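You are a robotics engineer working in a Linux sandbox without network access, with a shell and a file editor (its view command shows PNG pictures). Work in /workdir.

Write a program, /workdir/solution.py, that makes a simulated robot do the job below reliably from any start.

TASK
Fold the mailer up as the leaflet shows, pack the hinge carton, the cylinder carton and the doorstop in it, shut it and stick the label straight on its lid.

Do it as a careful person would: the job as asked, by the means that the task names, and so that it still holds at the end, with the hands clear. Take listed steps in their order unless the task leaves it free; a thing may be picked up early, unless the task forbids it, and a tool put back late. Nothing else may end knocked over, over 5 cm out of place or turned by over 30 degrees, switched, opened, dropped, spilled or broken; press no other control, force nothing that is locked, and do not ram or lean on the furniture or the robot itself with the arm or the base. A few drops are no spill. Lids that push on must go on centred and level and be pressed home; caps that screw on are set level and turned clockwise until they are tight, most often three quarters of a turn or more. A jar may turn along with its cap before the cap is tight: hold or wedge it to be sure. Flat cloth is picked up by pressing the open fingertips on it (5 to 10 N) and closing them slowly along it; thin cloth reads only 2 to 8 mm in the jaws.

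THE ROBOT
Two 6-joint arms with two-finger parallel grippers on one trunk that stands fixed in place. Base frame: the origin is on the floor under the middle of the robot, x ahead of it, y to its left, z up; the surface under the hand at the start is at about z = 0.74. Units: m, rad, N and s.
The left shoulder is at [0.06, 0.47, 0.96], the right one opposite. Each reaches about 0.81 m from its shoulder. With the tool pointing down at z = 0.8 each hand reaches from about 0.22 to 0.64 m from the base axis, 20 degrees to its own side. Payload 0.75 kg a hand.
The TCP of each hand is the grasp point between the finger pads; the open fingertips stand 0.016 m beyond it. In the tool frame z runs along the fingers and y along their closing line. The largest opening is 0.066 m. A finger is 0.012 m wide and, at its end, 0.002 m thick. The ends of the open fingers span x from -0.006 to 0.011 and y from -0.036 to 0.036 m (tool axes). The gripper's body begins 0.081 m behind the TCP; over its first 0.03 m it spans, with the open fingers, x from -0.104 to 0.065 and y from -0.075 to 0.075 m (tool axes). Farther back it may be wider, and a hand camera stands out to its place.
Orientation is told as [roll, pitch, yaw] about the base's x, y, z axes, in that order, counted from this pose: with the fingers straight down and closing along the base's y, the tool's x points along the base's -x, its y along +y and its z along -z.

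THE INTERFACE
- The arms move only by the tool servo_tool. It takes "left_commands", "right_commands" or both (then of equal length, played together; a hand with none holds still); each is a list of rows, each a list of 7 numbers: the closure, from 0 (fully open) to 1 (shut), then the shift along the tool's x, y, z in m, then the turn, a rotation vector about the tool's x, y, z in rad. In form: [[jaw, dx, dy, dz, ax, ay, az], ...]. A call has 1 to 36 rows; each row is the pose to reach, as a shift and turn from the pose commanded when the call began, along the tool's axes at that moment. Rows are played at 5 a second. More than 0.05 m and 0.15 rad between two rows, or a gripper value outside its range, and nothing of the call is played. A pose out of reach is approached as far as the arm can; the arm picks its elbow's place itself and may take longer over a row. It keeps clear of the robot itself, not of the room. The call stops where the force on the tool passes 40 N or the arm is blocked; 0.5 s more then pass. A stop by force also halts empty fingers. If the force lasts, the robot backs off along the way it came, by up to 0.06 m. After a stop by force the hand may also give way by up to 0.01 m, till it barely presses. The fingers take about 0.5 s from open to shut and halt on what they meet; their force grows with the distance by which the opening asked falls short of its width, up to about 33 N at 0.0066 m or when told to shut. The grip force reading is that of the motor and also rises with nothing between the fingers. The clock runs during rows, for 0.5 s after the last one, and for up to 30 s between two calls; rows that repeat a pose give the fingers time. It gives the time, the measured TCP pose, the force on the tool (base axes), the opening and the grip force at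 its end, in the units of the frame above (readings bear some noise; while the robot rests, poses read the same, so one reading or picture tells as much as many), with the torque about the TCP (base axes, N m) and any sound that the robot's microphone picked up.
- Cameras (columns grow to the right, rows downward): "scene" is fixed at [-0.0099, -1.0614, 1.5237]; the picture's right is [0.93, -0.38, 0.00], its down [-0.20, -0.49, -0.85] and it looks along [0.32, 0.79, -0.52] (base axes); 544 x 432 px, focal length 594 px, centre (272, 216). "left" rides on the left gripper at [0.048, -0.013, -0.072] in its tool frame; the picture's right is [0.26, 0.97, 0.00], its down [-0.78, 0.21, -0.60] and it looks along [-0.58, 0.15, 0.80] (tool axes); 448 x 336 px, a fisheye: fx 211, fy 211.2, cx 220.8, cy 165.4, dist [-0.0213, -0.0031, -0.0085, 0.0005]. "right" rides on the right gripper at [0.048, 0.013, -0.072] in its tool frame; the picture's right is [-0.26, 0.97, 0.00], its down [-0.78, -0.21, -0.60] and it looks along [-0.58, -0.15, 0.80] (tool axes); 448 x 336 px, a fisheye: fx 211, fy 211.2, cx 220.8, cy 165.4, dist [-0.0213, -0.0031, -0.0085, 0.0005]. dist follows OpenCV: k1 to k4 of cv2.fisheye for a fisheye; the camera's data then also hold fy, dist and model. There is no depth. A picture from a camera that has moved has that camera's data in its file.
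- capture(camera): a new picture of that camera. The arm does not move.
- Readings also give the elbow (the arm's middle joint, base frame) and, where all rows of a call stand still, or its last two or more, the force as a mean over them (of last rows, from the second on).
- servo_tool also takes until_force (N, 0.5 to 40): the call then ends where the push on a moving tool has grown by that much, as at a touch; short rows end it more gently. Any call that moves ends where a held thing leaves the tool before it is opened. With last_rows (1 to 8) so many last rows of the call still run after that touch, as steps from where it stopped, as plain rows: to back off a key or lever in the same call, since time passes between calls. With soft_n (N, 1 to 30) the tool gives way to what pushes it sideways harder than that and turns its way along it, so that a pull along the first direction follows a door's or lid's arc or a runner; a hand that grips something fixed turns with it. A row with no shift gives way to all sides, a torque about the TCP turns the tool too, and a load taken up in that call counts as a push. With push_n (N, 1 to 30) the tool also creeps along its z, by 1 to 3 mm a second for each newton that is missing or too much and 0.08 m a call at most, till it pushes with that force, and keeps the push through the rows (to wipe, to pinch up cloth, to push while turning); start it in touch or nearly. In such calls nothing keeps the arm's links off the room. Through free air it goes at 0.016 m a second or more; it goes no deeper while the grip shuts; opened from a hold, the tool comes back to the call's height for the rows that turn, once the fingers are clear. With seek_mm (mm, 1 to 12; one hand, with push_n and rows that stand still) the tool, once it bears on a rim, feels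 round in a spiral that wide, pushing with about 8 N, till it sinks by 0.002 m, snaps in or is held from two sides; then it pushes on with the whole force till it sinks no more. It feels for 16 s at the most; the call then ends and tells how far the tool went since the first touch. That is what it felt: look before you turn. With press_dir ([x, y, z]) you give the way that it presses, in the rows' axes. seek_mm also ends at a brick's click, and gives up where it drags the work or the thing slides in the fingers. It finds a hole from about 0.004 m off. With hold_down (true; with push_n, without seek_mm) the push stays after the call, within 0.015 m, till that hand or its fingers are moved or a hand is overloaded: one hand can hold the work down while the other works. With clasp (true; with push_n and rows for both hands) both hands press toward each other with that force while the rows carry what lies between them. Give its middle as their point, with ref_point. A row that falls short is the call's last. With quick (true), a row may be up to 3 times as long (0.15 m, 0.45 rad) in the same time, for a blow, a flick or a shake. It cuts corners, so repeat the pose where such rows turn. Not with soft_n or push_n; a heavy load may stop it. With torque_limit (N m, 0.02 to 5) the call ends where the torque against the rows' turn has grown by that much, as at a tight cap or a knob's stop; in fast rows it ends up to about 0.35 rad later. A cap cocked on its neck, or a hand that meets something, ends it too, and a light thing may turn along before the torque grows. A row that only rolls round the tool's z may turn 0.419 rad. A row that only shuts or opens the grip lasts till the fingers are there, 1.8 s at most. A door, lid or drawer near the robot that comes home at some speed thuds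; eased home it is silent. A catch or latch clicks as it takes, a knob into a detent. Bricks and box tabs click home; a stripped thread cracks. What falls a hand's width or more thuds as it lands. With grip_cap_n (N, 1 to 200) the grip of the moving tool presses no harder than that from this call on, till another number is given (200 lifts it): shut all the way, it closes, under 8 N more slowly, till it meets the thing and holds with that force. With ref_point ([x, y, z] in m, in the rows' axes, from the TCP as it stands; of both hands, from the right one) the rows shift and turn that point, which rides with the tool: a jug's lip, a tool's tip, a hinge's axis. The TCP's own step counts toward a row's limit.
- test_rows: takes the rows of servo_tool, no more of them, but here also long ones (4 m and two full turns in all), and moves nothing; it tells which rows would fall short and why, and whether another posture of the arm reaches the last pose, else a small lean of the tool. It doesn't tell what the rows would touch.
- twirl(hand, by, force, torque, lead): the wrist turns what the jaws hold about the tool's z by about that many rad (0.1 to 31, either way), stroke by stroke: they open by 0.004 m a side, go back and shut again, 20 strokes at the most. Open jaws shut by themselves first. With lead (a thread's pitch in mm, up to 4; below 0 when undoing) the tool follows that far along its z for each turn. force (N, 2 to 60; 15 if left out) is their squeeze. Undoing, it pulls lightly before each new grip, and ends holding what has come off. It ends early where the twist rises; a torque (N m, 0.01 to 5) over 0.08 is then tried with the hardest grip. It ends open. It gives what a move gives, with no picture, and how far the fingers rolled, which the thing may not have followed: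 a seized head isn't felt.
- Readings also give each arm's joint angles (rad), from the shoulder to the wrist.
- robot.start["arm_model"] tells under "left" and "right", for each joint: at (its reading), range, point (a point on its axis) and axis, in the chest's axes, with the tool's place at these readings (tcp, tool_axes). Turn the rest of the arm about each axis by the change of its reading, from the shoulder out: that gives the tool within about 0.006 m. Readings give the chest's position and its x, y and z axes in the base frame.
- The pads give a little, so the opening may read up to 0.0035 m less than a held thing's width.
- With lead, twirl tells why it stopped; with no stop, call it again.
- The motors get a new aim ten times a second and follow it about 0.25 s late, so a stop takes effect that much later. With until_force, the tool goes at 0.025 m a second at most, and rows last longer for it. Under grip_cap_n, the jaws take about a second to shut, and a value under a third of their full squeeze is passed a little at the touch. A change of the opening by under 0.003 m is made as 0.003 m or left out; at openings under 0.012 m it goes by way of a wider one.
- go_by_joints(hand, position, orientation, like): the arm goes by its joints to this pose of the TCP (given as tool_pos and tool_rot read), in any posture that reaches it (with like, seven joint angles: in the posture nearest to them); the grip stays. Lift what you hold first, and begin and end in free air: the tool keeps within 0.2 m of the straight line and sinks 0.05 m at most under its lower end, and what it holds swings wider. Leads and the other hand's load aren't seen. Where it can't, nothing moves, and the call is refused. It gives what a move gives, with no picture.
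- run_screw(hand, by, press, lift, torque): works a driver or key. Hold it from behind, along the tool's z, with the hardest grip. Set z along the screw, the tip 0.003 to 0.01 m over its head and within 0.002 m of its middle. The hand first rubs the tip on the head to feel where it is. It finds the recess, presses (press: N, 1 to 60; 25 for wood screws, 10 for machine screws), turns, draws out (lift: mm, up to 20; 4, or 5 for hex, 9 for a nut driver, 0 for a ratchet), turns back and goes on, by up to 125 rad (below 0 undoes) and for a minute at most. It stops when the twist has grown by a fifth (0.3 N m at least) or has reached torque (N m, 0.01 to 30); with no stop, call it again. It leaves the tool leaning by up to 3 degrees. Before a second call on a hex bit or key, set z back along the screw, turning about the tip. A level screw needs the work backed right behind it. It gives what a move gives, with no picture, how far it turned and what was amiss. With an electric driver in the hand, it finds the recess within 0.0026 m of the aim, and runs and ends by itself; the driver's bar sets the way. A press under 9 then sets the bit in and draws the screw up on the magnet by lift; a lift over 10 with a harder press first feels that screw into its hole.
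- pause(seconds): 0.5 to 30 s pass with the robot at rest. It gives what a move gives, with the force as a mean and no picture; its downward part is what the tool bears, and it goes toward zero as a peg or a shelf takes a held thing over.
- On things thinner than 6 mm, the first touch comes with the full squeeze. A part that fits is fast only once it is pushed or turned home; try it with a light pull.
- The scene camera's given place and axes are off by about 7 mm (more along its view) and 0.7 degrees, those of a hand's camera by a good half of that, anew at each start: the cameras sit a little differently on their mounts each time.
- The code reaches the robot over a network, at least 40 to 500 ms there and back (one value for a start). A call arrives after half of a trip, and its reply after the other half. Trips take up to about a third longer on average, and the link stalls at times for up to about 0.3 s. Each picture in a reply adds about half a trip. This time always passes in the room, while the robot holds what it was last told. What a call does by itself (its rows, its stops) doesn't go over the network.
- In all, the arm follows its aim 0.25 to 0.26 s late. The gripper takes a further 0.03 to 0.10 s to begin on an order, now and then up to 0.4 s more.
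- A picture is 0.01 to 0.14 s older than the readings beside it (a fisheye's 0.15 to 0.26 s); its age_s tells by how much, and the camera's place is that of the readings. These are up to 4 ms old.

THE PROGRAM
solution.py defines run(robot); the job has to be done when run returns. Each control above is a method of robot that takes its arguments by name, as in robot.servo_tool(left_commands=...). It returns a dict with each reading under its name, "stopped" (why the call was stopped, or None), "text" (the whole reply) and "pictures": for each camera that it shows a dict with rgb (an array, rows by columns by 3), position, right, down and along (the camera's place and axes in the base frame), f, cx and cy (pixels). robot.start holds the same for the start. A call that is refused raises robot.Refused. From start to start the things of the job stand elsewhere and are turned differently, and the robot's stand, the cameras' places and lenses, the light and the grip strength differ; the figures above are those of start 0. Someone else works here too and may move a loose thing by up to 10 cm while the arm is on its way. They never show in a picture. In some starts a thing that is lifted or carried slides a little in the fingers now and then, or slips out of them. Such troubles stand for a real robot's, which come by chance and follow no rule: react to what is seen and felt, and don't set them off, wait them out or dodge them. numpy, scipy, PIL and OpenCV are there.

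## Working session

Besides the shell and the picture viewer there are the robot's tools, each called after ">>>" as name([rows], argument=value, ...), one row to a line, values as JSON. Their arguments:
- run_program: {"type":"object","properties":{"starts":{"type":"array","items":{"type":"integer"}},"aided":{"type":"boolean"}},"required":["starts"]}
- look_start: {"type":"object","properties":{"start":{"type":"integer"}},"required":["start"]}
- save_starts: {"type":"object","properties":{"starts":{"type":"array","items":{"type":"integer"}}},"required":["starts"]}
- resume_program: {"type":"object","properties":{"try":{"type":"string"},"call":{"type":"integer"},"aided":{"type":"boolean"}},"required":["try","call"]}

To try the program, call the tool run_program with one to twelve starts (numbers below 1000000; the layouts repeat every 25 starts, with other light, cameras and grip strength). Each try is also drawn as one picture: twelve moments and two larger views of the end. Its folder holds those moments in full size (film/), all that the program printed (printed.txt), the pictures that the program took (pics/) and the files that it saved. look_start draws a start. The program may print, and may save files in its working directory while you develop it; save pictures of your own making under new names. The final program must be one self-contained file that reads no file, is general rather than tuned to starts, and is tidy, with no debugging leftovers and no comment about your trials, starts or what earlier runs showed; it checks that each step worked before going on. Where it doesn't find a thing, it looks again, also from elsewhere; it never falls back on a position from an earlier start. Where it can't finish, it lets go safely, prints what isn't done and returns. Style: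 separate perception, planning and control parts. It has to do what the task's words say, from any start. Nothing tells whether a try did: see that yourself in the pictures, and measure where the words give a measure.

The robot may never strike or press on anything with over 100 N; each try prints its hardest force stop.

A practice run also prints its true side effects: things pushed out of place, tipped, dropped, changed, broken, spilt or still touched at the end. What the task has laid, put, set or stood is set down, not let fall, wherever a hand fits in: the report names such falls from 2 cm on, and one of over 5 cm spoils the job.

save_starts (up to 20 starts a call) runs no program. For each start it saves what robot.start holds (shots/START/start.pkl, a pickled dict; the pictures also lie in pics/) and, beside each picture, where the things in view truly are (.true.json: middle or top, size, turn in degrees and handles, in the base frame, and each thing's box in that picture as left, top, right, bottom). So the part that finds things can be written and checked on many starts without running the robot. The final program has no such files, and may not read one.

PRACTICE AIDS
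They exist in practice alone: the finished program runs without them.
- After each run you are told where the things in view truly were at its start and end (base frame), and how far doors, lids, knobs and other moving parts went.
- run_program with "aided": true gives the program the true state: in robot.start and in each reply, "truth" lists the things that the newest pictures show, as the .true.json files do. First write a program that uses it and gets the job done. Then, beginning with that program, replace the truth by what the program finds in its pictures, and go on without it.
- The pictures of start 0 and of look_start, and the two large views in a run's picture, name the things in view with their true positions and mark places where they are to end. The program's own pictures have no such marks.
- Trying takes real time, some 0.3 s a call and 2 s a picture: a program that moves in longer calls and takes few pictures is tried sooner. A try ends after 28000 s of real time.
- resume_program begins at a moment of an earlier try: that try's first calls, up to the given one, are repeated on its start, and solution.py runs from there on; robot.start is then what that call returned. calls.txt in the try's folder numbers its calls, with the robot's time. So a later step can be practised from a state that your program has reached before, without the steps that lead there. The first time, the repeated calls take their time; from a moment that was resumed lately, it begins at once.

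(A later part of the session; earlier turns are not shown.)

```bash
cd /workdir; sed -n 292,408p src/e_job.py
```

```text
        hold = hold.opened(min(thing.size[1] + 0.007, MAX_OPENING))
        self.move("left", [hold.shifted(EZ * 0.002)], 0.5, rest=2, grip_cap_n=200)
        self.move("left", [hold.shifted(EZ * 0.03), hold.shifted(EZ * max(above, 0.06))], 0.1)

    def park(self, thing, grasp, course):
        """Set the thing in hand down where it is out of the way, and easy to pick up for packing."""
        others = cKDTree(np.vstack([*self.fixed, *map(thing_cloud, self.loose(thing))]))

        def room(points):
            return np.minimum(room_for(course, self.mailer.place, points), others.query(points)[0])

        place = parking_place(self.estimator, thing, grasp, room, self.table)
        self.put(thing, grasp.moved(on_table(*place)), 0.035)
        thing.place = place

    def clear_way(self, course):
        for _ in range(2 * len(self.things)):
            rooms = {thing: room_for(course, self.mailer.place, thing_cloud(thing)).min() for thing in self.loose()}
            if not rooms or min(rooms.values()) > 0.013:
                return
            thing = min(rooms, key=rooms.get)
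            self.park(thing, self.pick(thing)[0], course)

    def prepare(self, step):
        """Make room for a step, and bring the mailer to where it can be done. Return the way to do it."""
        half_rolled = 10 < self.mailer.degrees("left outer") and "left outer" not in self.locked
        for moves in range(8):
            course = self.sites.course(step, self.mailer.place, 0.7 * moves + 4 * half_rolled)
            site, work = course[0]
            self.clear_way(course)
            if (site == self.mailer.place).all():
                return work
            (self.tow if self.mailer.degrees("left inner") > 60 else self.drag)(site)
        raise Setback("the mailer does not come to a place where the hands reach it")

    def drag(self, site):
        """Both hands bear on the card and slide it over the table."""
        site = site + np.r_[unit((site - self.mailer.place)[:2]) * 4 * MM, 0]       # the arms give by that much
        for share in (1, 0.6, 0.3):
            places = between(self.mailer.place, self.mailer.place + (site - self.mailer.place) * share)
            pads = {hand: choose_pad(self.estimator, hand, self.mailer, places, self.fixed) for hand in HANDS}
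            if None not in pads.values():
                break
        else:
            raise Setback("the hands find no place to bear on the card")
        for hand in HANDS:
            self.goto(hand, pads[hand].shifted(EZ * 0.05))
        self.estimator.loosen(0.004, 0.02)
        self.observe([self.rig.look(hand) for hand in HANDS])
        places = between(self.mailer.place, places[-1])
        paths = {hand: [pads[hand].sided(hand).moved(on_table(*place)) for place in places] for hand in HANDS}
        self.check(self.rig.move({hand: [path[0].shifted(EZ * 0.01)] for hand, path in paths.items()}))
        paths = {hand: [self.rig.pressing(hand, hold, 10) for hold in path] for hand, path in paths.items()}
        self.check(self.rig.move({hand: path[:1] for hand, path in paths.items()}, 0.03, touching=True))
        self.check(self.rig.move({hand: path[1:] for hand, path in paths.items()}, 0.05, touching=True, spin=0.25))
        self.check(self.rig.move({hand: [self.rig.tip(hand).shifted(EZ * 0.07)] for hand in HANDS}, 0.1, rest=2))
        self.estimator.expect_place(places[-1], 0.01, 0.05)
        views = [self.rig.look(hand) for hand in HANDS]
        self.estimator.search(views, 0.015, 0.08)
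        if not self.observe(views):
            self.inspect({})

    def pinch_wall(self, pinch):
        """The left hand takes the finished double wall."""
        self.goto("left", pinch.opened(0.04).backed(0.075))
        self.see("left")
        self.stroke("left", [pinch.opened(0.04).backed(0.04), pinch.opened(0.03)], 0.1)
        if not 0.004 < self.rig.grip("left", SHUT, grip_cap_n=200) < 0.016:
            raise Setback("the double wall is not between the fingers")

    def release_wall(self):
        hold = self.rig.tip("left").opened(0.03)
        self.rig.grip("left", closure(hold.opening))
        self.move("left", [hold.backed(0.075)])

    def tow(self, site):
        """The left hand takes the double wall and slides the mailer over the table."""
        places = between(self.mailer.place, site)
        pinch = max(WALL_PINCHES, key=lambda hold: slack(self.estimator, "left", [hold], table_frames(places)).min())
        self.stand_by("right", VIEWPOINTS[2:] + VIEWPOINTS)
        self.pinch_wall(pinch)
        self.travel("right", LOOKOUTS[0].sided("right").moved(on_table(0, 0, 0)))
        self.move("left", [pinch.moved(on_table(*place)) for place in places[1:]], 0.06, spin=0.3, rest=1)
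        self.estimator.expect_place(site, 0.005, 0.05)
        self.release_wall()
        self.inspect({})

    # ---- folding the tray ----

    def hold_down(self, hand, hold, newtons):
        self.goto(hand, hold.shifted(EZ * 0.07))
        self.see(hand)
        self.stroke(hand, [hold.shifted(EZ * 0.01)])
        self.stroke(hand, [hold], 0.03, 10)
        self.rig.felt(hand, TABLE_Z + CARD)
        self.stroke(hand, [hold], 0.03, newtons)

    def prise(self, work, ear):
        """Bend an ear up, till it stays far enough off the table for a finger to get under it."""
        hand = work.hand
        for newtons in (3, 4, 6):
            if self.mailer.degrees(ear) + self.mailer.degrees(work.wall) / 2 > 6.5:
                return
            self.stroke(hand, work.approach)
            self.stroke(hand, work.touch[:1], 0.02, 5)
            self.rig.felt(hand, TABLE_Z)
            self.stroke(hand, work.touch[1:], 0.02, newtons)
            self.stroke(hand, [work.rock[0].opened(MAX_OPENING)], 0.05, 11)
            self.rig.grip(hand, closure(work.rock[0].opening), grip_cap_n=3)
            self.stroke(hand, work.rock[1:], newtons=11, spin=0.5)
            self.stroke(hand, work.clear, grip_cap_n=200, rest=2)
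            self.estimator.expect({ear: 5}, 8)
            self.see(hand, 0.003)
        if self.mailer.degrees(ear) < 3:
            raise Setback(f"the {ear} does not come off the table")

    def fold_wall(self, wall, attempt):
```

```bash
cd /workdir; sed -n 1,330p src/d_planning.py
```

```text
# ======================================================================================
# Planning
# ======================================================================================

class Obstacles:
    """A cloud of points that a hand has to keep clear of, besides the table and the robot's stand."""

    STAND_X, STAND_Z = 0.175, 0.86
    PLANES = [np.unique(ConvexHull(part).equations.round(5), axis=0) for part in gripper_parts(0)]
    LOAD = block((-48, 48), (-30, 30), (-20, 8))

    def __init__(self, clouds, loaded=False):
        self.points = np.vstack([np.empty((0, 3)), *clouds])
        self.loaded = loaded

    def clearance(self, hold, table=True):
        """How far a gripper at this hold is from the nearest obstacle (below 0: in it)."""
        parts = gripper_parts(hold.opening) + [self.LOAD] * self.loaded
        corners = hold(np.vstack(parts))
        least = np.maximum(corners[:, 0] - self.STAND_X, corners[:, 2] - self.STAND_Z).min() + 0.02
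        least = min(least, 0.06, corners[:, 2].min() - TABLE_Z if table else 1.0)
        points = hold.inverse()(self.points)
        points = points[(np.abs(points - (-0.025, 0, -0.115)) < (0.145, 0.135, 0.185)).all(1)]
        for k, part in enumerate(parts):
            gaps = np.maximum(part.min(0) - points, points - part.max(0)).max(1)
            if k in (0, 2):
                near = points[gaps < least] - EY * (1 - k) * hold.opening / 2
                gaps = np.maximum(gaps[gaps < least], (near @ self.PLANES[k][:, :3].T + self.PLANES[k][:, 3]).max(1))
            least = gaps.min(initial=least)
        return least


def arm_cloud(estimator, hand, q, opening):
    """Points on a gripper and its forearm."""
    hold = estimator.tip(hand, q)
    parts = gripper_parts(opening)
    fingers = [np.linspace(part[:4], part[-4:], 5).reshape(-1, 3) for part in parts[0:3:2]]
    joints = estimator.kinematics[hand].chain(q)[1]
    forearm = np.linspace(joints[2], joints[4], 16)[:, None] + np.vstack([np.eye(3), -np.eye(3)]) * 0.03
    return np.vstack([hold(np.vstack(fingers + [box_cloud(part) for part in parts[4:]])), forearm.reshape(-1, 3)])


def find_route(estimator, hand, start, goal, openings, obstacles, margin):
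    """Joint readings, from `start` to `goal`, between which the hand can move straight with room to spare.
    On the way it changes from the first of two openings to the second."""
    def length(a, b):
        return np.linalg.norm((a - b) * (0.5, 0.5, 0.35, 0.15, 0.25, 0.12))

    def hold(q):
        nearly_there = length(q, goal) < 0.3 * length(q, start)
        return Hold(estimator.tip(hand, q), openings[1] if nearly_there else max(openings))

    nodes, ends = [start, goal], [hold(start), hold(goal)]
    tight = [min(obstacles.clearance(end), margin) - 1.5 * MM for end in ends]
    for q, end in zip((start, goal), ends):
        out, other = EY * SIDE[hand], ends[end is ends[0]]
        shifts = [EZ * 0.04, EZ * 0.09, EZ * 0.15, -end.R[:, 2] * 0.05, -end.R[:, 2] * 0.1,
                  out * 0.1, out * 0.2, out * 0.1 + EZ * 0.08, out * 0.2 + EZ * 0.08,
                  -EX * 0.04 + EZ * 0.08, -EX * 0.06 + out * 0.12 + EZ * 0.08, other.p - end.p + EZ * 0.08,
                  np.array([0.33, SIDE[hand] * 0.3, 0.92]) - end.p]
        found = (estimator.joints_for(hand, end.shifted(shift), q) for shift in shifts)
        nodes += [q for q in found if q is not None and q[2] > 0.25 and obstacles.clearance(hold(q)) > margin * 0.8]

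    def free(a, b):
        shares = np.linspace(0, 1, int(length(a, b) / 0.012) + 3)[1:-1]
        for share in shares[np.argsort(np.arange(len(shares)) % 4, kind="stable")]:
            q = a + (b - a) * share
            wanted = min(margin * 0.8, *(room + 0.12 * length(q, end) for room, end in zip(tight, (start, goal))))
            if obstacles.clearance(hold(q)) < wanted:
                return False
        return True

    queue, reached = [(0.0, 0.0, [0])], set()
    while queue:
        _, cost, path = heapq.heappop(queue)
        last = nodes[path[-1]]
        if path[-1] in reached or (len(path) > 1 and not free(nodes[path[-2]], last)):
            continue
        if path[-1] == 1:
            return [nodes[k] for k in path]
        reached.add(path[-1])
        for k, node in enumerate(nodes):
            if k not in reached:
                further = cost + length(last, node) + 0.01
                heapq.heappush(queue, (further + length(node, goal), further, path + [k]))
    return None


def slack(estimator, hand, holds, frames=None):
    """How freely an arm goes through some holds, from 0 (not at all) to 1; for each of some frames, if given."""
    p, R = np.array([hold.p for hold in holds]), np.array([hold.R for hold in holds])
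    if frames is not None:
        p, R = frames[0][:, None] + p @ frames[1].transpose(0, 2, 1), frames[1][:, None] @ R
    q = estimator.postures(hand, p, R)
    low, high = estimator.kinematics[hand].limits.T
    low = np.maximum(low, (-4, -4, Kinematics.STRAIGHT, -4, 0.2, -4))
    room = (np.minimum(q - low, high - q) / (0.3, 0.1, 0.35, 0.3, 0.2, 0.3)).min((-1, -2))
    return (room * (np.abs(np.diff(q, axis=-2)).max((-1, -2), initial=0) < 2.5)).clip(0, 1)


def leaflet_cloud(place):
    board = on_table(*place) @ Pose(R=turn(EY * 26 * DEG))
    return board(box_cloud(block((0, 0), (-215, 215), (0, 310))))


def feeder_cloud(label_place):
    body, tongue = block((-19, 108), (-62, 62), (0, 76)), block((-40, -19), (-31, 31), (75, 76))
    return on_table(*label_place)(np.vstack([box_cloud(body, 0.012), box_cloud(tongue, 0.012)]))


def thing_cloud(thing):
    x, y, z = thing.size / MM / (2, 2, 1)
    return thing.pose(thing.points if thing.round else box_cloud(block((-x, x), (-y, y), (0, z)), 0.008))


STAND_CLOUD = box_cloud(block((160, 160), (-500, 500), (740, 845)), 0.015)


def table_frames(places):
    """The origins and the axes of frames on the table, for an array of places (x, y, yaw)."""
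    x, y, yaw = np.transpose(places)
    return np.column_stack([x, y, 0 * x + TABLE_Z]), Rotation.from_rotvec(yaw[:, None] * EZ).as_matrix()


class Work:
    """One way to do a step. `strokes` lists what the hands do, as (hand, holds laid out for the left hand);
    `shapes` lists the shapes that the mailer takes."""

    CELL, CORNER, SIZE = 6 * MM, np.array([-0.33, -0.48, 0.0]), (126, 160, 36)

    def __init__(self, strokes, shapes):
        self.strokes = [(hand, [hold.sided(hand) for hold in holds]) for hand, holds in strokes]
        self.shapes = shapes

    def distance(self):
        """For each cell round the mailer, how far off the room is that the work takes (mm)."""
        points = [folded(shape).cloud() - EZ * TABLE_Z for shape in self.shapes]
        shares = np.linspace(0, 1, 5)[:, None, None, None]
        fingers, body = gripper_parts(0)[:4], np.vstack([box_cloud(part, 0.01) for part in gripper_parts(0)[4:]])
        fingers = [(part[:, None] * shares + part[None] * (1 - shares)).reshape(-1, 3) for part in fingers]
        for _, holds in self.strokes:
            for hold in holds[:1] + resample(holds[0], holds[1:] or holds, 0.08, 0.5):
                spread = [finger + EY * side * hold.opening / 2 for finger, side in zip(fingers, (1, 1, -1, -1))]
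                points.append(hold(np.vstack(spread + [body])))
        free = np.ones(self.SIZE, bool)
        cells = np.round((np.vstack(points) - self.CORNER) / self.CELL).astype(int)
        cells[:, 2] = cells[:, 2].clip(0)
        free[tuple(cells[((cells >= 0) & (cells < self.SIZE)).all(1)].T)] = False
        return (distance_transform_edt(free) * self.CELL / MM).clip(0, 100).astype(np.uint8)

    def room(self, places, points):
        """How near the work comes to each point (columns), with the mailer at each place (rows)."""
        origins, axes = table_frames(places)
        cells = ((points - origins[:, None]) @ axes - self.CORNER) / self.CELL + EZ * 1e-3
        return map_coordinates(self.distance, np.moveaxis(cells, -1, 0), float, order=1, cval=100) * MM

    def cost(self, estimator, places, fixed):
        """How awkward the work is with the mailer at each place; infinite where it cannot be done."""
        frames = table_frames(places)
        free = np.min([slack(estimator, hand, holds, frames) for hand, holds in self.strokes], 0)
        room = np.zeros(len(places))
        room[free > 0] = self.room(places[free > 0], fixed).min(1)
        cost = 3 * (1 - free) ** 2 + 4 * ((0.028 - room).clip(0) / 0.02) ** 2
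        return np.where(room > 0.007, cost, np.inf)


class Sites:
    """Where the mailer should lie for each step, so that the arms reach and it is seldom moved."""

    GRID = np.mgrid[0.285:0.41:0.01, -0.08:0.19:0.015, -30:31:5].reshape(3, -1).T * (1, 1, DEG)
    SCALE, MOVE = np.array([0.04, 0.12, 25 * DEG]), 1.2

    def __init__(self, estimator, steps, fixed):
        self.estimator, self.steps, self.fixed = estimator, steps, np.vstack([STAND_CLOUD, *fixed])
        self.costs = {step: self.rate(step, self.GRID).min(0) for step in steps}

    def rate(self, step, places):
        odd = 0.15 * (((places - (0.36, 0.02, 0)) / self.SCALE) ** 2).sum(1)
        return np.array([work.cost(self.estimator, places, self.fixed) + odd + 0.05 * k
                         for k, work in enumerate(self.steps[step])])

    def course(self, first, place, reluctance=0.0):
        """For a step and all that follow it: the mailer's place and the way to work there.
        `reluctance` adds to the cost of moving the mailer for that first step."""
        steps = list(self.steps)[list(self.steps).index(first):]
        places = np.vstack([place, self.GRID])
        values = [np.zeros(len(places))]
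        for step in steps[::-1]:
            here = np.r_[self.rate(step, places[:1]).min(0), self.costs[step]].clip(0, 100)
            values.insert(0, here + np.minimum(values[0], values[0].min() + self.MOVE))
        k, course = 0, []
        for step, value in zip(steps, values):
            if value[k] > value.min() + self.MOVE + reluctance * (step == first):
                k = np.argmin(value + 0.1 * np.linalg.norm((places - places[k]) / self.SCALE, axis=1))
            course.append((places[k], self.steps[step][self.rate(step, places[k:k + 1]).argmin()]))
        return course


def between(start, end, step=0.02):
    """Places on the table from one to another."""
    return np.linspace(start, end, int(np.linalg.norm((end - start) * (1, 1, 0.25)) / step) + 2)


def room_for(course, place, points):
    """How far each point stays from the mailer and the hands, all through a course."""
    room = np.full(len(points), 0.1)
    for site, work in course:
        room = np.minimum(room, work.room(site[None], points)[0])
        if (site != place).any():
            room = np.minimum(room, (work if "left top" in work.shapes[0] else BLANK).room(between(place, site), points).min(0))
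        place = site
    return room


BLANK = Work([], [{}])


# Strokes are laid out for the left hand, in the mailer's frame, in mm and degrees.

def at(point, axes, opening=66.0, finger=0):
    """The hold that puts one fingertip (+1 or -1 along the tool's y), or their middle, at a point."""
    middle = np.asarray(point, float) - axes[:, 1] * finger * opening / 2
    return Hold(Pose(middle * MM, axes), opening * MM)


def lowest(hold):
    return hold(np.vstack(gripper_parts(hold.opening)))[:, 2].min()


def resting(hold, z):
    """The same hold at the height at which its lowest point is at z."""
    return hold.shifted(EZ * (z * MM - lowest(hold)))


def folded(angles):
    """The mailer in its own frame (on the table), with some creases folded by degrees."""
    return Mailer((0, 0, 0), {hinge: angles.get(hinge, 0) * DEG for hinge in HINGES})


def on_panel(name, angles, point, axes=np.eye(3)):
    """A pose that rides on a panel, given as if the blank lay flat."""
    shape = folded(angles)
    return shape.base.inverse() @ shape.frame[name] @ Pose(np.array(point) * MM, axes)


def rolled_side(hand):
    return {f"{hand} {part}": angle for part, angle in (("front ear", 90), ("back ear", 90), ("outer", 90), ("top", 81), ("inner", 99))}


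WALLS_UP = {"front": 60, "back": 50, "lid": -8}
HALF_TRAY = {"front": 90, "back": 90, "lid": -1, **rolled_side("left")}
TRAY = {**HALF_TRAY, **rolled_side("right")}
SHUT_LID = {"lid": 91, "tuck": 89, "left wing": 89, "right wing": 89}

LOOKOUTS = [at((370, 340, 230), leaning(0, 0, 0)), at((450, 320, 210), leaning(0, 0, -50))]
SEARCHES = [at((300, 470, 200), leaning(0, 0, 0)), at((380, 180, 260), leaning(0, 10, -30)), at((420, 330, 200), leaning(0, 0, -170))]
CALIBRATION = [at(point, leaning(*lean)) for point, lean in (
    ((0, 170, 170), (0, 0, -20)), ((-20, 160, 110), (-60, 30, -90)), ((20, 150, 100), (-90, 30, -20)),
    ((90, 130, 110), (-30, 25, -140)), ((-50, 140, 80), (0, 15, 10)))]
VIEWPOINTS = [at((-45, 150, 160), leaning(-70, 15, -60)), at((-60, 190, 120), leaning(-60, 30, -40)),
              at((0, 200, 150), leaning(-90, 20, -100))]
PADS = [resting(at((x, y, 0), leaning(-55, tilt, looking)), 2.8) for tilt in (0, 18)
        for x, y in ((0, 125), (0, 165), (35, 135), (30, 200), (-20, 75), (95, 128), (190, 112)) for looking in (-20, 20, -60)]


def choose_pad(estimator, hand, mailer, places, fixed):
    """Where a hand can bear on flat card all the way through some places, or None."""
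    frames, obstacles, rated = table_frames(places), Obstacles(fixed), []
    card = mailer.base.inverse()(mailer.cloud())
    standing = Obstacles([mailer.base(card[card[:, 2] > 0.008])])
    for k, pad in enumerate(PADS):
        pad = pad.sided(hand)
        if pad.p[0] < 0.06 or mailer.degrees("back") < 5:
            free = slack(estimator, hand, [pad.shifted(EZ * z) for z in (-0.01, 0.07)], frames).min()
            room = min(*(obstacles.clearance(pad.moved(on_table(*place)), False) for place in places[[0, -1]]),
                       *(standing.clearance(pad.shifted(EZ * z).moved(mailer.base), False) for z in (0, 0.03, 0.06)))
            if free > 0.02 and room > 0.008:
                rated.append((0.02 * k + (1 - free) ** 2 + max(0.035 - room, 0) * 50, k))
    return PADS[min(rated)[1]] if rated else None


def side_hold(y):
    """Open fingertips that bear on the flat side, to keep the mailer in place."""
    return resting(at((0, y, 0), leaning(-90, 2, 90)), 2.8)


class Flap:
    """A flap whose crease runs along x, worked by a hand whose jaws close across that crease."""

    def __init__(self, crease, length, looking):
        self.crease, self.length, self.looking = np.array([*crease, 0.0]), length, looking
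        self.finger = int(np.sign(self.axes(0)[1, 1]))

    def axes(self, tilt, forward=0):
        return turn(-EX * tilt * DEG) @ leaning(0, forward, self.looking)

    def point(self, radius, angle, behind=1.4):
        """A point at or `behind` the middle of the card when the flap is folded up by `angle`."""
        c, s = np.cos(angle * DEG), np.sin(angle * DEG)
        return self.crease + EY * (radius * c + behind * s) + EZ * (1.4 + radius * s - behind * c)


class WallFold(Work):
    """The front or back wall is folded by one of its ears: the ear is prised off the table,
    a finger scoops it up, and the jaws lead it round, well past upright, as the card springs back."""

    ANGLES = (0, 22, 44, 66, 88, 110, 132, 146)
    EAR_BEND = (45, 45, 30, 15, 0, -15, -30, -38)
    SWIVEL = {"back": (0, 15, 30, 45, 45, 45, 45, 45), "front": (-8, 10, 29, 43, 47, 52, 52, 52)}

    def __init__(self, wall, hand, held_at):
        self.wall, self.hand, self.sign = wall, hand, 1 if wall == "back" else -1
        self.holder = side_hold(held_at)
        self.ear = Flap((self.sign * 95, 100), 55.4, 180 if wall == "back" else 0)
        self.approach, self.touch, self.rock, self.clear = self._prise(15 if wall == "back" else 0)

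        def finger(radius, angle, tilt):
            return at(self.ear.point(radius, angle), self.ear.axes(tilt, self.SWIVEL[wall][0]), 30, self.ear.finger)

        self.scoop = [resting(finger(55.4 + gap, 0, 42), z) for gap, z in ((15, 45), (13, 7), (10, 0), (-6, 0))]
        self.lift = [finger(*row, 45) for row in ((49, 15), (48, 28), (42, 38), (28, 44))] + [self.fork(0, 5)]
        self.fold = [self.fork(angle, 5) for angle in (*range(11, 133, 11), 139, 146)]
        self.ease = [self.fork(angle, 10) for angle in (132, 110, 88, 77)]
        out = self.fork(77, 14)
        self.leave = [out, out.backed(0.045), out.backed(0.045).shifted(EZ * 0.06)]
        super().__init__([(hand, self.approach + self.touch + self.rock + self.clear), (OTHER[hand], [self.holder]),
                          (hand, self.scoop + self.lift + self.fold + self.ease + self.leave)],
                         [{"back": angle} for angle in (0, 15, 30, 45)] if wall == "back" else [WALLS_UP])
```

```bash
cd /workdir; sed -n 330,660p src/d_planning.py
```

```text
    def _prise(self, forward):
        """One finger on the table at the ear's edge, one on the card behind its crease; then rock."""
        flap = Flap(self.ear.crease[:2], 55.4, 0)
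        corner = EZ * 5 * np.sin(forward * DEG)
        anchor = flap.crease + EY * (flap.length + 1 - 66) + EZ * 2.8

        def edge(gap, z):
            return at(flap.point(flap.length + gap, 0) + EZ * z + corner, flap.axes(7, forward), 66, flap.finger)

        def rocked(angle):
            span = flap.point(flap.length + 1, angle) - anchor
            axes = flap.axes(-np.arctan2(span[2], span[1]) / DEG, forward)
            return at(anchor + corner, axes, np.linalg.norm(span), -flap.finger).opened(0.056)

        rock = [rocked(angle) for angle in np.linspace(0, 35, 8)]
        last = rock[-1].opened(MAX_OPENING)
        return ([edge(12, 70), edge(8, 8)], [edge(7, 0), edge(6, 0.9), edge(-1.5, 0.9)], rock,
                [last.backed(0.03), last.shifted(EZ * 0.08)])

    def scoop_under(self, ear_angle):
        """The way under an ear that stands off the table by an angle."""
        return [hold.shifted(EZ * 0.35 * self.ear.length * MM * np.sin(ear_angle * DEG)) for hold in self.scoop]

    def fork(self, angle, opening):
        """The hold on the ear with its wall at `angle`."""
        bend, swivel = (np.interp(angle, self.ANGLES, table) for table in (self.EAR_BEND, self.SWIVEL[self.wall]))
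        axes = turn(-EZ * self.sign * swivel * DEG) @ leaning(-90, 90, self.ear.looking)
        ear = f"left {self.wall} ear"
        return Hold(on_panel(ear, {self.wall: angle, ear: bend}, (self.sign * 97, 126, 1.4), axes), opening * MM)


def sweep(flap, angles, point, axes, last):
    """Shut fingers push a flap round from behind to the angle `last`: the way there and the way back."""
    def key(angle, behind):
        return Hold(Pose(on_panel(flap, {**angles, flap: angle}, (*point, -behind)).p, axes), 0.0)

    first = key(0, 35)
    first = resting(first, max(lowest(first) / MM, 3))
    push = [key(angle, np.interp(angle, (10, 90), (14, 3))) for angle in np.linspace(10, last, 7)]
    return [first.backed(0.05), first] + push, [push[-3], push[-4], push[-4].backed(0.07)]


class EarSweep(Work):
    """An ear is pushed flat against the inside of its wall, so that it stays square to it."""

    def __init__(self, wall, hand, swivel, held_at):
        self.wall, self.hand, self.swivel, self.name = wall, hand, swivel, f"{hand} {wall} ear"
        self.holder = side_hold(held_at)
        super().__init__([(hand, sum(self.stroke(WALLS_UP[wall], 165), [])), (OTHER[hand], [self.holder])], [WALLS_UP])

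    def stroke(self, wall_angle, last):
        x, axes = (90, (-90, 42, 180 - self.swivel)) if self.wall == "back" else (-90, (-92, 45, self.swivel))
        return sweep(f"left {self.wall} ear", {self.wall: wall_angle}, (x, 141), leaning(*axes), last)


def wing_sweep(last):
    return sweep("left wing", {"back": 89}, (196, 134), leaning(-72, 55, 180), last)


def front_hold(x=-61.5, z=36, opening=0):
    """The hold on the front wall from above."""
    return at((x, 58, z), leaning(0, 0, 90), opening)


def front_take(x):
    """The way to a pinch on the front wall, whose top edge is at x; the closing jaws stand the wall up."""
    middle = min(x + 15, -66)
    return [front_hold(middle, 90, 66), front_hold(middle, 36, 66), front_hold(-66, 36, 8)]


def front_leave(x):
    """Let go of the front wall, which is going to stand with its top edge near x."""
    return [front_hold(x / 2 - 31, 40, 30), front_hold(x, 45, 56), front_hold(x, 130, 56)]


def ear_clamp(wall_angle):
    """Level fingers bear on the back ear's corner and draw its wall up, till they lie across both ears."""
    x, y, z = on_panel("left back ear", {"back": wall_angle, "left back ear": 70}, (107.4, 155.4, 1.4)).p / MM
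    axes = leaning(-90, 75, -90)
    bearing = np.array([x - 8, y, z + 9 * np.tan(max(wall_angle - 60, 0) * DEG)])
    return at(bearing - axes @ (13, 0, -38), axes, 4)


class SideFold:
    """A side is scooped up while the other hand tilts the mailer, stood up and rolled over the ears.
    Then the jaws close on the double wall and rock it, till its tabs drop into their slots."""

    def __init__(self):
        side = Flap((0, 103.2), 129.4, 0)

        def outer_finger(radius, angle, tilt, forward):
            return at(side.point(radius, angle, 2) - EX * 10, side.axes(tilt, forward), 50, side.finger)

        def inner_finger(y, z, tilt, forward, opening):
            return at((-7, y, z), side.axes(tilt, forward), opening, -side.finger)

        def under(radius, angle, tilt=40, forward=0):
            return inner_finger(*side.point(radius, angle, 4)[1:], tilt, forward, 8)

        def rolled(angle, radius, tilt, opening):
            c, s = np.cos(angle * DEG), np.sin(angle * DEG)
            return inner_finger(103.2 - 3.5 * (1 - c) - radius * s + 3 * c, 64.6 + 3.5 * s + radius * c + 3 * s,
                                tilt, 22, opening)

        self.first_scoop = [outer_finger(*row, 38, 0) for row in ((150, 25), (146, 5.5), (114, 7), (113, 18), (113, 32))]
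        self.crease = [outer_finger(113, *row) for row in ((46, 35, 3), (60, 28, 10), (74, 22, 18), (88, 20, 22))]
        self.back_off = [outer_finger(*row) for row in ((113, 65, 24, 15), (113, 45, 30, 8), (160, 40, 30, 8))]
        self.low_scoop = [under(*row) for row in ((146, 30), (144, 9), (123, 9), (122, 20), (122, 30))]
        self.high_scoop = [under(*row) for row in ((190, 42), (168, 30), (118, 44))]
        self.stand = [under(120, 45, 40, 2), under(118, 60, 30, 10), under(117, 75, 22, 18), rolled(0, 54, 20, 8)]
        self.roll = [rolled(*row) for row in ((25, 52, 18, 8), (50, 49, 15, 25), (75, 47, 10, 55), (100, 47, 5, 60),
                                              (120, 49, 0, 56), (138, 52, 0, 45), (152, 54, 0, 36))]
        low, *self.rock = (at((-7, 99.8, z), side.axes(tilt, 22), 0) for tilt, z in (
            (0, 17), (-6, 17), (-12, 17), (6, 17), (-12, 17), (0, 21), (8, 17), (-6, 15), (-15, 17), (0, 15)))
        self.squeeze = [low.shifted(-EY * 0.005).opened(0.018), low]
        self.leave = [low.shifted(EZ * 0.015).opened(0.036), low.shifted(EZ * 0.015).opened(0.036).backed(0.075)]
        self.rolling = self.stand + self.roll + self.squeeze + self.rock + self.leave
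        self.clamp = self.clamping(50)

    @staticmethod
    def clamping(wall_angle):
        holds = [ear_clamp(angle) for angle in np.linspace(wall_angle, 92, 8)]
        return [holds[0].shifted(EZ * 0.05 + EY * 0.03), holds[0].shifted(EZ * 0.015), *holds, holds[-1].opened(0.02)]


SIDE_FOLD = SideFold()
WALL_PINCHES = [at((-7, 99.8, 32), leaning(0, 8, 180), 0), at((-34, 99.8, 34), leaning(0, 12, 0), 0)]


class SecondSide(Work):
    """The left hand pinches the finished double wall and tilts the mailer, for the right hand to get under its side."""

    def __init__(self, pinch):
        self.pinch = pinch
        self.tilt = [pinch.moved(about(EY * 0.1046, -EX * angle * DEG)) for angle in (6, 12, 18, 24)]
        super().__init__([("right", SIDE_FOLD.high_scoop + SIDE_FOLD.rolling), ("left", [pinch] + self.tilt)], [HALF_TRAY])


def on_tuck(lid, tuck, radius, y, behind=-1.4):
    """A point of the tuck flap, `radius` from its crease."""
    return on_panel("tuck", {"back": 89, "lid": lid, "tuck": tuck}, (244.3 + radius, y, -behind)).p / MM


def on_lid(lid, radius, y):
    """A point of the lid's outer face, `radius` from its crease."""
    return on_panel("lid", {"back": 89, "lid": lid}, (124.7 + radius, y, 0)).p / MM


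def top_pinch(lean):
    """The way to a pinch from above on the upright tuck flap, deep enough to take in the lid's edge."""
    axes = turn(-EX * lean * DEG) @ leaning(0, -1, -90)
    above, down = (at(on_tuck(0, 0, radius, 62), axes, 50) for radius in (20, -8))
    return [above.shifted(EY * 0.065), above, down]


def tuck_pinch(lid, tuck, opening, y=78):
    """The hold on the tuck flap from its side."""
    return at(on_tuck(lid, tuck, 26, y), turn(-EY * (lid + tuck - 1) * DEG) @ tool_axes(-EY, -EZ), opening)


TOP_PINCHES = [top_pinch(lean) for lean in (0, 10, 20)]
TUCK_TAKE = [tuck_pinch(0, 0, 30, y) for y in (125, 95, 78)]
TUCK_FOLD = [tuck_pinch(*angles, 0) for angles in ((15, 20), (30, 55), (42, 95), (52, 65), (61, 45), (45, 42), (32, 44))]
TUCK_LEAVE = [tuck_pinch(32, 44, 14), tuck_pinch(32, 44, 14, 125)]
TUCK_VIEW = at((-60, 130, 190), leaning(-60, 25, -90), 60)
BACKSTOPS = [[at((67 + gap, y, 33), tool_axes(-np.array(backward), EX), opening) for gap in (14, -2)]
             for y, backward, opening in ((28, (0.38, 0.6, 0.7), 54), (42, (0.34, 0.72, 0.6), 46), (55, (0.3, 0.78, 0.55), 40))]


def lid_cradle(lid, tuck):
    """One finger folds the tuck flap and leads it in behind the front wall; the other shuts the lid."""
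    def axes(tilt):
        return turn(-EY * tilt * DEG) @ leaning(-90, 14, -90)

    def both(lid, tuck, radius, tilt, opening):
        return at(on_tuck(lid, tuck, radius, -16, 1), axes(tilt), opening, -1)

    first = both(lid, tuck, 36, 20, 50)
    fold = [both(*row) for row in ((43, 50, 38, 24, 50), (51, 60, 38, 28, 50), (53, 74, 38, 32, 50),
                                   (54, 90, 38, 36, 50), (55, 106, 38, 40, 46), (56, 122, 38, 42, 38),
                                   (63, 121, 37, 42, 36), (69, 114, 33, 42, 36))]
    shut = [at(on_lid(angle, 90, -16), axes(tilt), 40, 1) for angle, tilt in ((76, 25), (84, 5), (91, -5))]
    return [first.shifted(EZ * 0.02), first] + fold, shut


def in_box(y, z, opening=0.0, pitch=5):
    """A hold inside the open box, with the camera turned away from the lid."""
    return at((2, y, z), leaning(0, pitch, 180), opening)


class LabelGrip:
    """A pinch of the right hand on the label's near end, laid out in the label's frame: the origin on the
    table under its middle, x along its length. `tilt` tells how flat the fingers lie along the label."""

    HALF, TAB, DEPTH = 40.0, 26.7, 13.0

    def __init__(self, tilt, swivel, looking):
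        self.bend, self.oddness = (90 - tilt) * DEG, abs(tilt - 45) / 25 + (swivel / 50) ** 2
        self.axes = turn(-EY * tilt * DEG) @ leaning(90, swivel, looking)

    def key(self, x, z, opening=0.0):
        """The hold with the lower fingertip at (x, z)."""
        return at((x, 0, z), self.axes, opening, -int(np.sign(self.axes[0, 1])))

    def pinched(self, level):
        """Where the fingertips are when the label lies at a level with its end bent up."""
        rest = self.TAB - self.DEPTH
        return self.TAB - self.HALF - rest * np.cos(self.bend), level + 0.5 + rest * np.sin(self.bend)

    def in_hand(self):
        """The label's frame, from the fingertips, once it has come off the feeder and straightened."""
        return self.key(0, 0).inverse() @ Pose(R=turn(EY * self.bend)) @ Pose(EX * (self.HALF - self.DEPTH) * MM)

    def take(self, level):
        x, z = self.pinched(level)
        under, low = self.DEPTH - self.HALF, level - 4 - self.DEPTH * np.tan(self.bend)
        wide = (level + 7 - low) / np.cos(self.bend)
        return ([self.key(-48, low, wide), self.key(under, low, wide)],
                [self.key(under, level, wide), self.key(x, z, 16), self.key(x, z)],
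                [self.key(x + 2, z + 15), self.key(x + 10, z + 40), self.key(x + 10, z + 80)])

    def showings(self):
        """Holds in the mailer's frame in which the right hand shows the label's face to the left hand's camera."""
        for heading in (70, 50, 90, 30, 110, 10):
            face = Pose((0, 0, 0.145), turn(EZ * heading * DEG) @ turn(EY * self.bend))
            axes = leaning(heading - 180, max(self.bend / DEG - 22, 15), heading - 180)
            yield Hold(face @ self.in_hand().inverse(), 0.0), at(face.p / MM - axes @ (-36, 9, 90), axes)

    def lay(self, level):
        """The far end touches first; then the hand swings down about it."""
        free = 2 * self.HALF - self.DEPTH
        x, z = self.pinched(level)
        arc = [(self.HALF - free * np.cos(a), level + free * np.sin(a)) for a in (self.bend + 4 * DEG) * np.array([1, 0.75, 0.5])]
        over = self.key(arc[0][0], arc[0][1] + 10)
        return over, [self.key(*point) for point in arc] + [self.key(x, z + 1)]

    def leave(self, level):
        x, z = self.pinched(level)
        return [self.key(x, z, 16), self.key(x - 10, z - 2, 16), self.key(x - 20, z + 2, 16), self.key(x - 20, z + 40, 16)]


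LABEL_SPOT = Pose((0, -0.02, 0))
LID_LEVEL = 64.4
LID_HOLDS = [[resting(at((x, -20, 0), leaning(heading, tilt, -25), 0), LID_LEVEL + z) for x, z in ((62, 32), (50, 10), (50, 0))]
             for heading, tilt in ((-115, 32), (-102, 38))]
DABS = [resting(at((x, 0, 0), leaning(0, 12, 0), opening), LID_LEVEL)
        for x, opening in ((0, 8), (0, 42), (-20, 8), (-32, 42), (28, 42), (28, 8))]


def make_steps():
    """For each step that needs the mailer at a fitting place, the ways to do it."""
    steps, side = {}, SIDE_FOLD
    for wall in ("back", "front"):
        steps[wall] = [WallFold(wall, hand, held_at) for hand in HANDS for held_at in (212, 182)]
    for hand in HANDS:
        for wall in ("front", "back"):
            steps[f"{hand} {wall} ear"] = [EarSweep(wall, hand, swivel, 200) for swivel in (30, 15, 0)]
    steps["left side"] = [Work([("left", side.first_scoop + side.crease + side.back_off), ("right", front_take(-95)),
                                ("left", side.low_scoop + side.rolling), ("left", front_take(-95)), ("right", side.clamp)],
                               [WALLS_UP])]
    steps["right side"] = [SecondSide(pinch) for pinch in WALL_PINCHES]
    strokes = [("right", sum(lid_cradle(27, 45), [])), ("left", BACKSTOPS[0]), ("right", TUCK_TAKE + TUCK_FOLD + TUCK_LEAVE),
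               ("left", LID_HOLDS[0][1:]), ("left", [in_box(-43, 5, 50, 8), in_box(38, 5, 60, 8)])]
    strokes += [(hand, holds) for hand in HANDS for holds in (TOP_PINCHES[0], wing_sweep(174)[0])]
    steps["box"] = [Work(strokes, [TRAY])]
    return steps


STEPS = make_steps()


def grasps(thing):
    """Holds on a thing in its own frame, the plainest first, each with its pitch if it also suits the box."""
    leans = [(pitch, 0) for pitch in (8, 13, 3, 20, -8, 28, -18, 35, -28, -35)]
    leans += [(pitch, roll) for size in (8, 16) for roll in (size, -size) for pitch in (8, 20, -10, 32, -25)]
    for pitch, roll in leans:
        for look in range(0, 360, 15 if thing.round else 180):
            axes = turn(EZ * look * DEG) @ turn(EX * roll * DEG) @ leaning(180, pitch, 0)
            yield resting(at((0, 0, 0), axes), 4), pitch if 0 < pitch < 15 and not roll else None


def choose_grasp(estimator, thing, obstacles):
    """The plainest grasp that the left hand reaches with room for its fingers, or None."""
    rated = []
    for k, (hold, pitch) in enumerate(grasps(thing)):
        there = hold.moved(thing.pose)
        free = slack(estimator, "left", [there, there.shifted(EZ * 0.09)])
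        if free > 0.05:
            room = min(obstacles.clearance(there.shifted(EZ * z), table=False) for z in (0, 0.03))
            rated.append(((pitch is None) + k * 0.004 + (1 - free) ** 2 + max(0.004 - room, 0) * 300, k, hold, pitch))
    return min(rated)[2:] if rated else None


def parking_place(estimator, thing, hold, room, table):
    """A place for a thing, held by `hold`, where it is out of the way and easy to pick up again.
    `room(points)` tells how clear points are of the work and of other things."""
    spots = np.mgrid[0.24:0.62:0.015, 0.14:0.62:0.015].reshape(2, -1).T
    spots = spots[table.depth(spots) > 0.06]
    places = np.column_stack([spots.repeat(12, 0), np.tile(np.arange(12) * 30 * DEG, len(spots))])
    frames = table_frames(places)
    plain = next(grasps(thing))[0]
    free = np.minimum(*(slack(estimator, "left", [each, each.shifted(EZ * 0.09)], frames) for each in (hold, plain)))
    places, origins, axes, free = (values[free > 0.1] for values in (places, *frames, free))
    points = origins[:, None] + thing.points @ axes.transpose(0, 2, 1)
    clear = room(points.reshape(-1, 3)).reshape(len(places), -1).min(1)
    way = np.linalg.norm(places[:, :2] - thing.place[:2], axis=1)
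    return places[np.argmin(way * 2 + (1 - free) ** 2 + (0.045 - clear).clip(0) * 80)]


def choose_label_grip(estimator, label, base):
    """The pinch on the label that the right arm manages best, both at the feeder and over the lid."""
    def rating(grip):
        over, down = grip.lay(LID_LEVEL)
        taking = [hold.moved(on_table(*label.place)) for hold in sum(grip.take(label.level / MM), [])]
        laying = [hold.moved(base @ LABEL_SPOT) for hold in [over] + down + grip.leave(LID_LEVEL)]
        free = min(slack(estimator, "right", holds) for holds in (taking, laying))
        room = min(Obstacles([]).clearance(hold) for hold in (taking[0], laying[-2], laying[-1]))
        return grip.oddness + 3 * (1 - free) ** 2 + 100 * (free <= 0) + max(0.035 - room, 0) * 100

    return min((LabelGrip(tilt, swivel, looking) for tilt in (45, 38, 55, 65) for swivel in range(-45, 61, 10)
                for looking in (90, -90)), key=rating)
```

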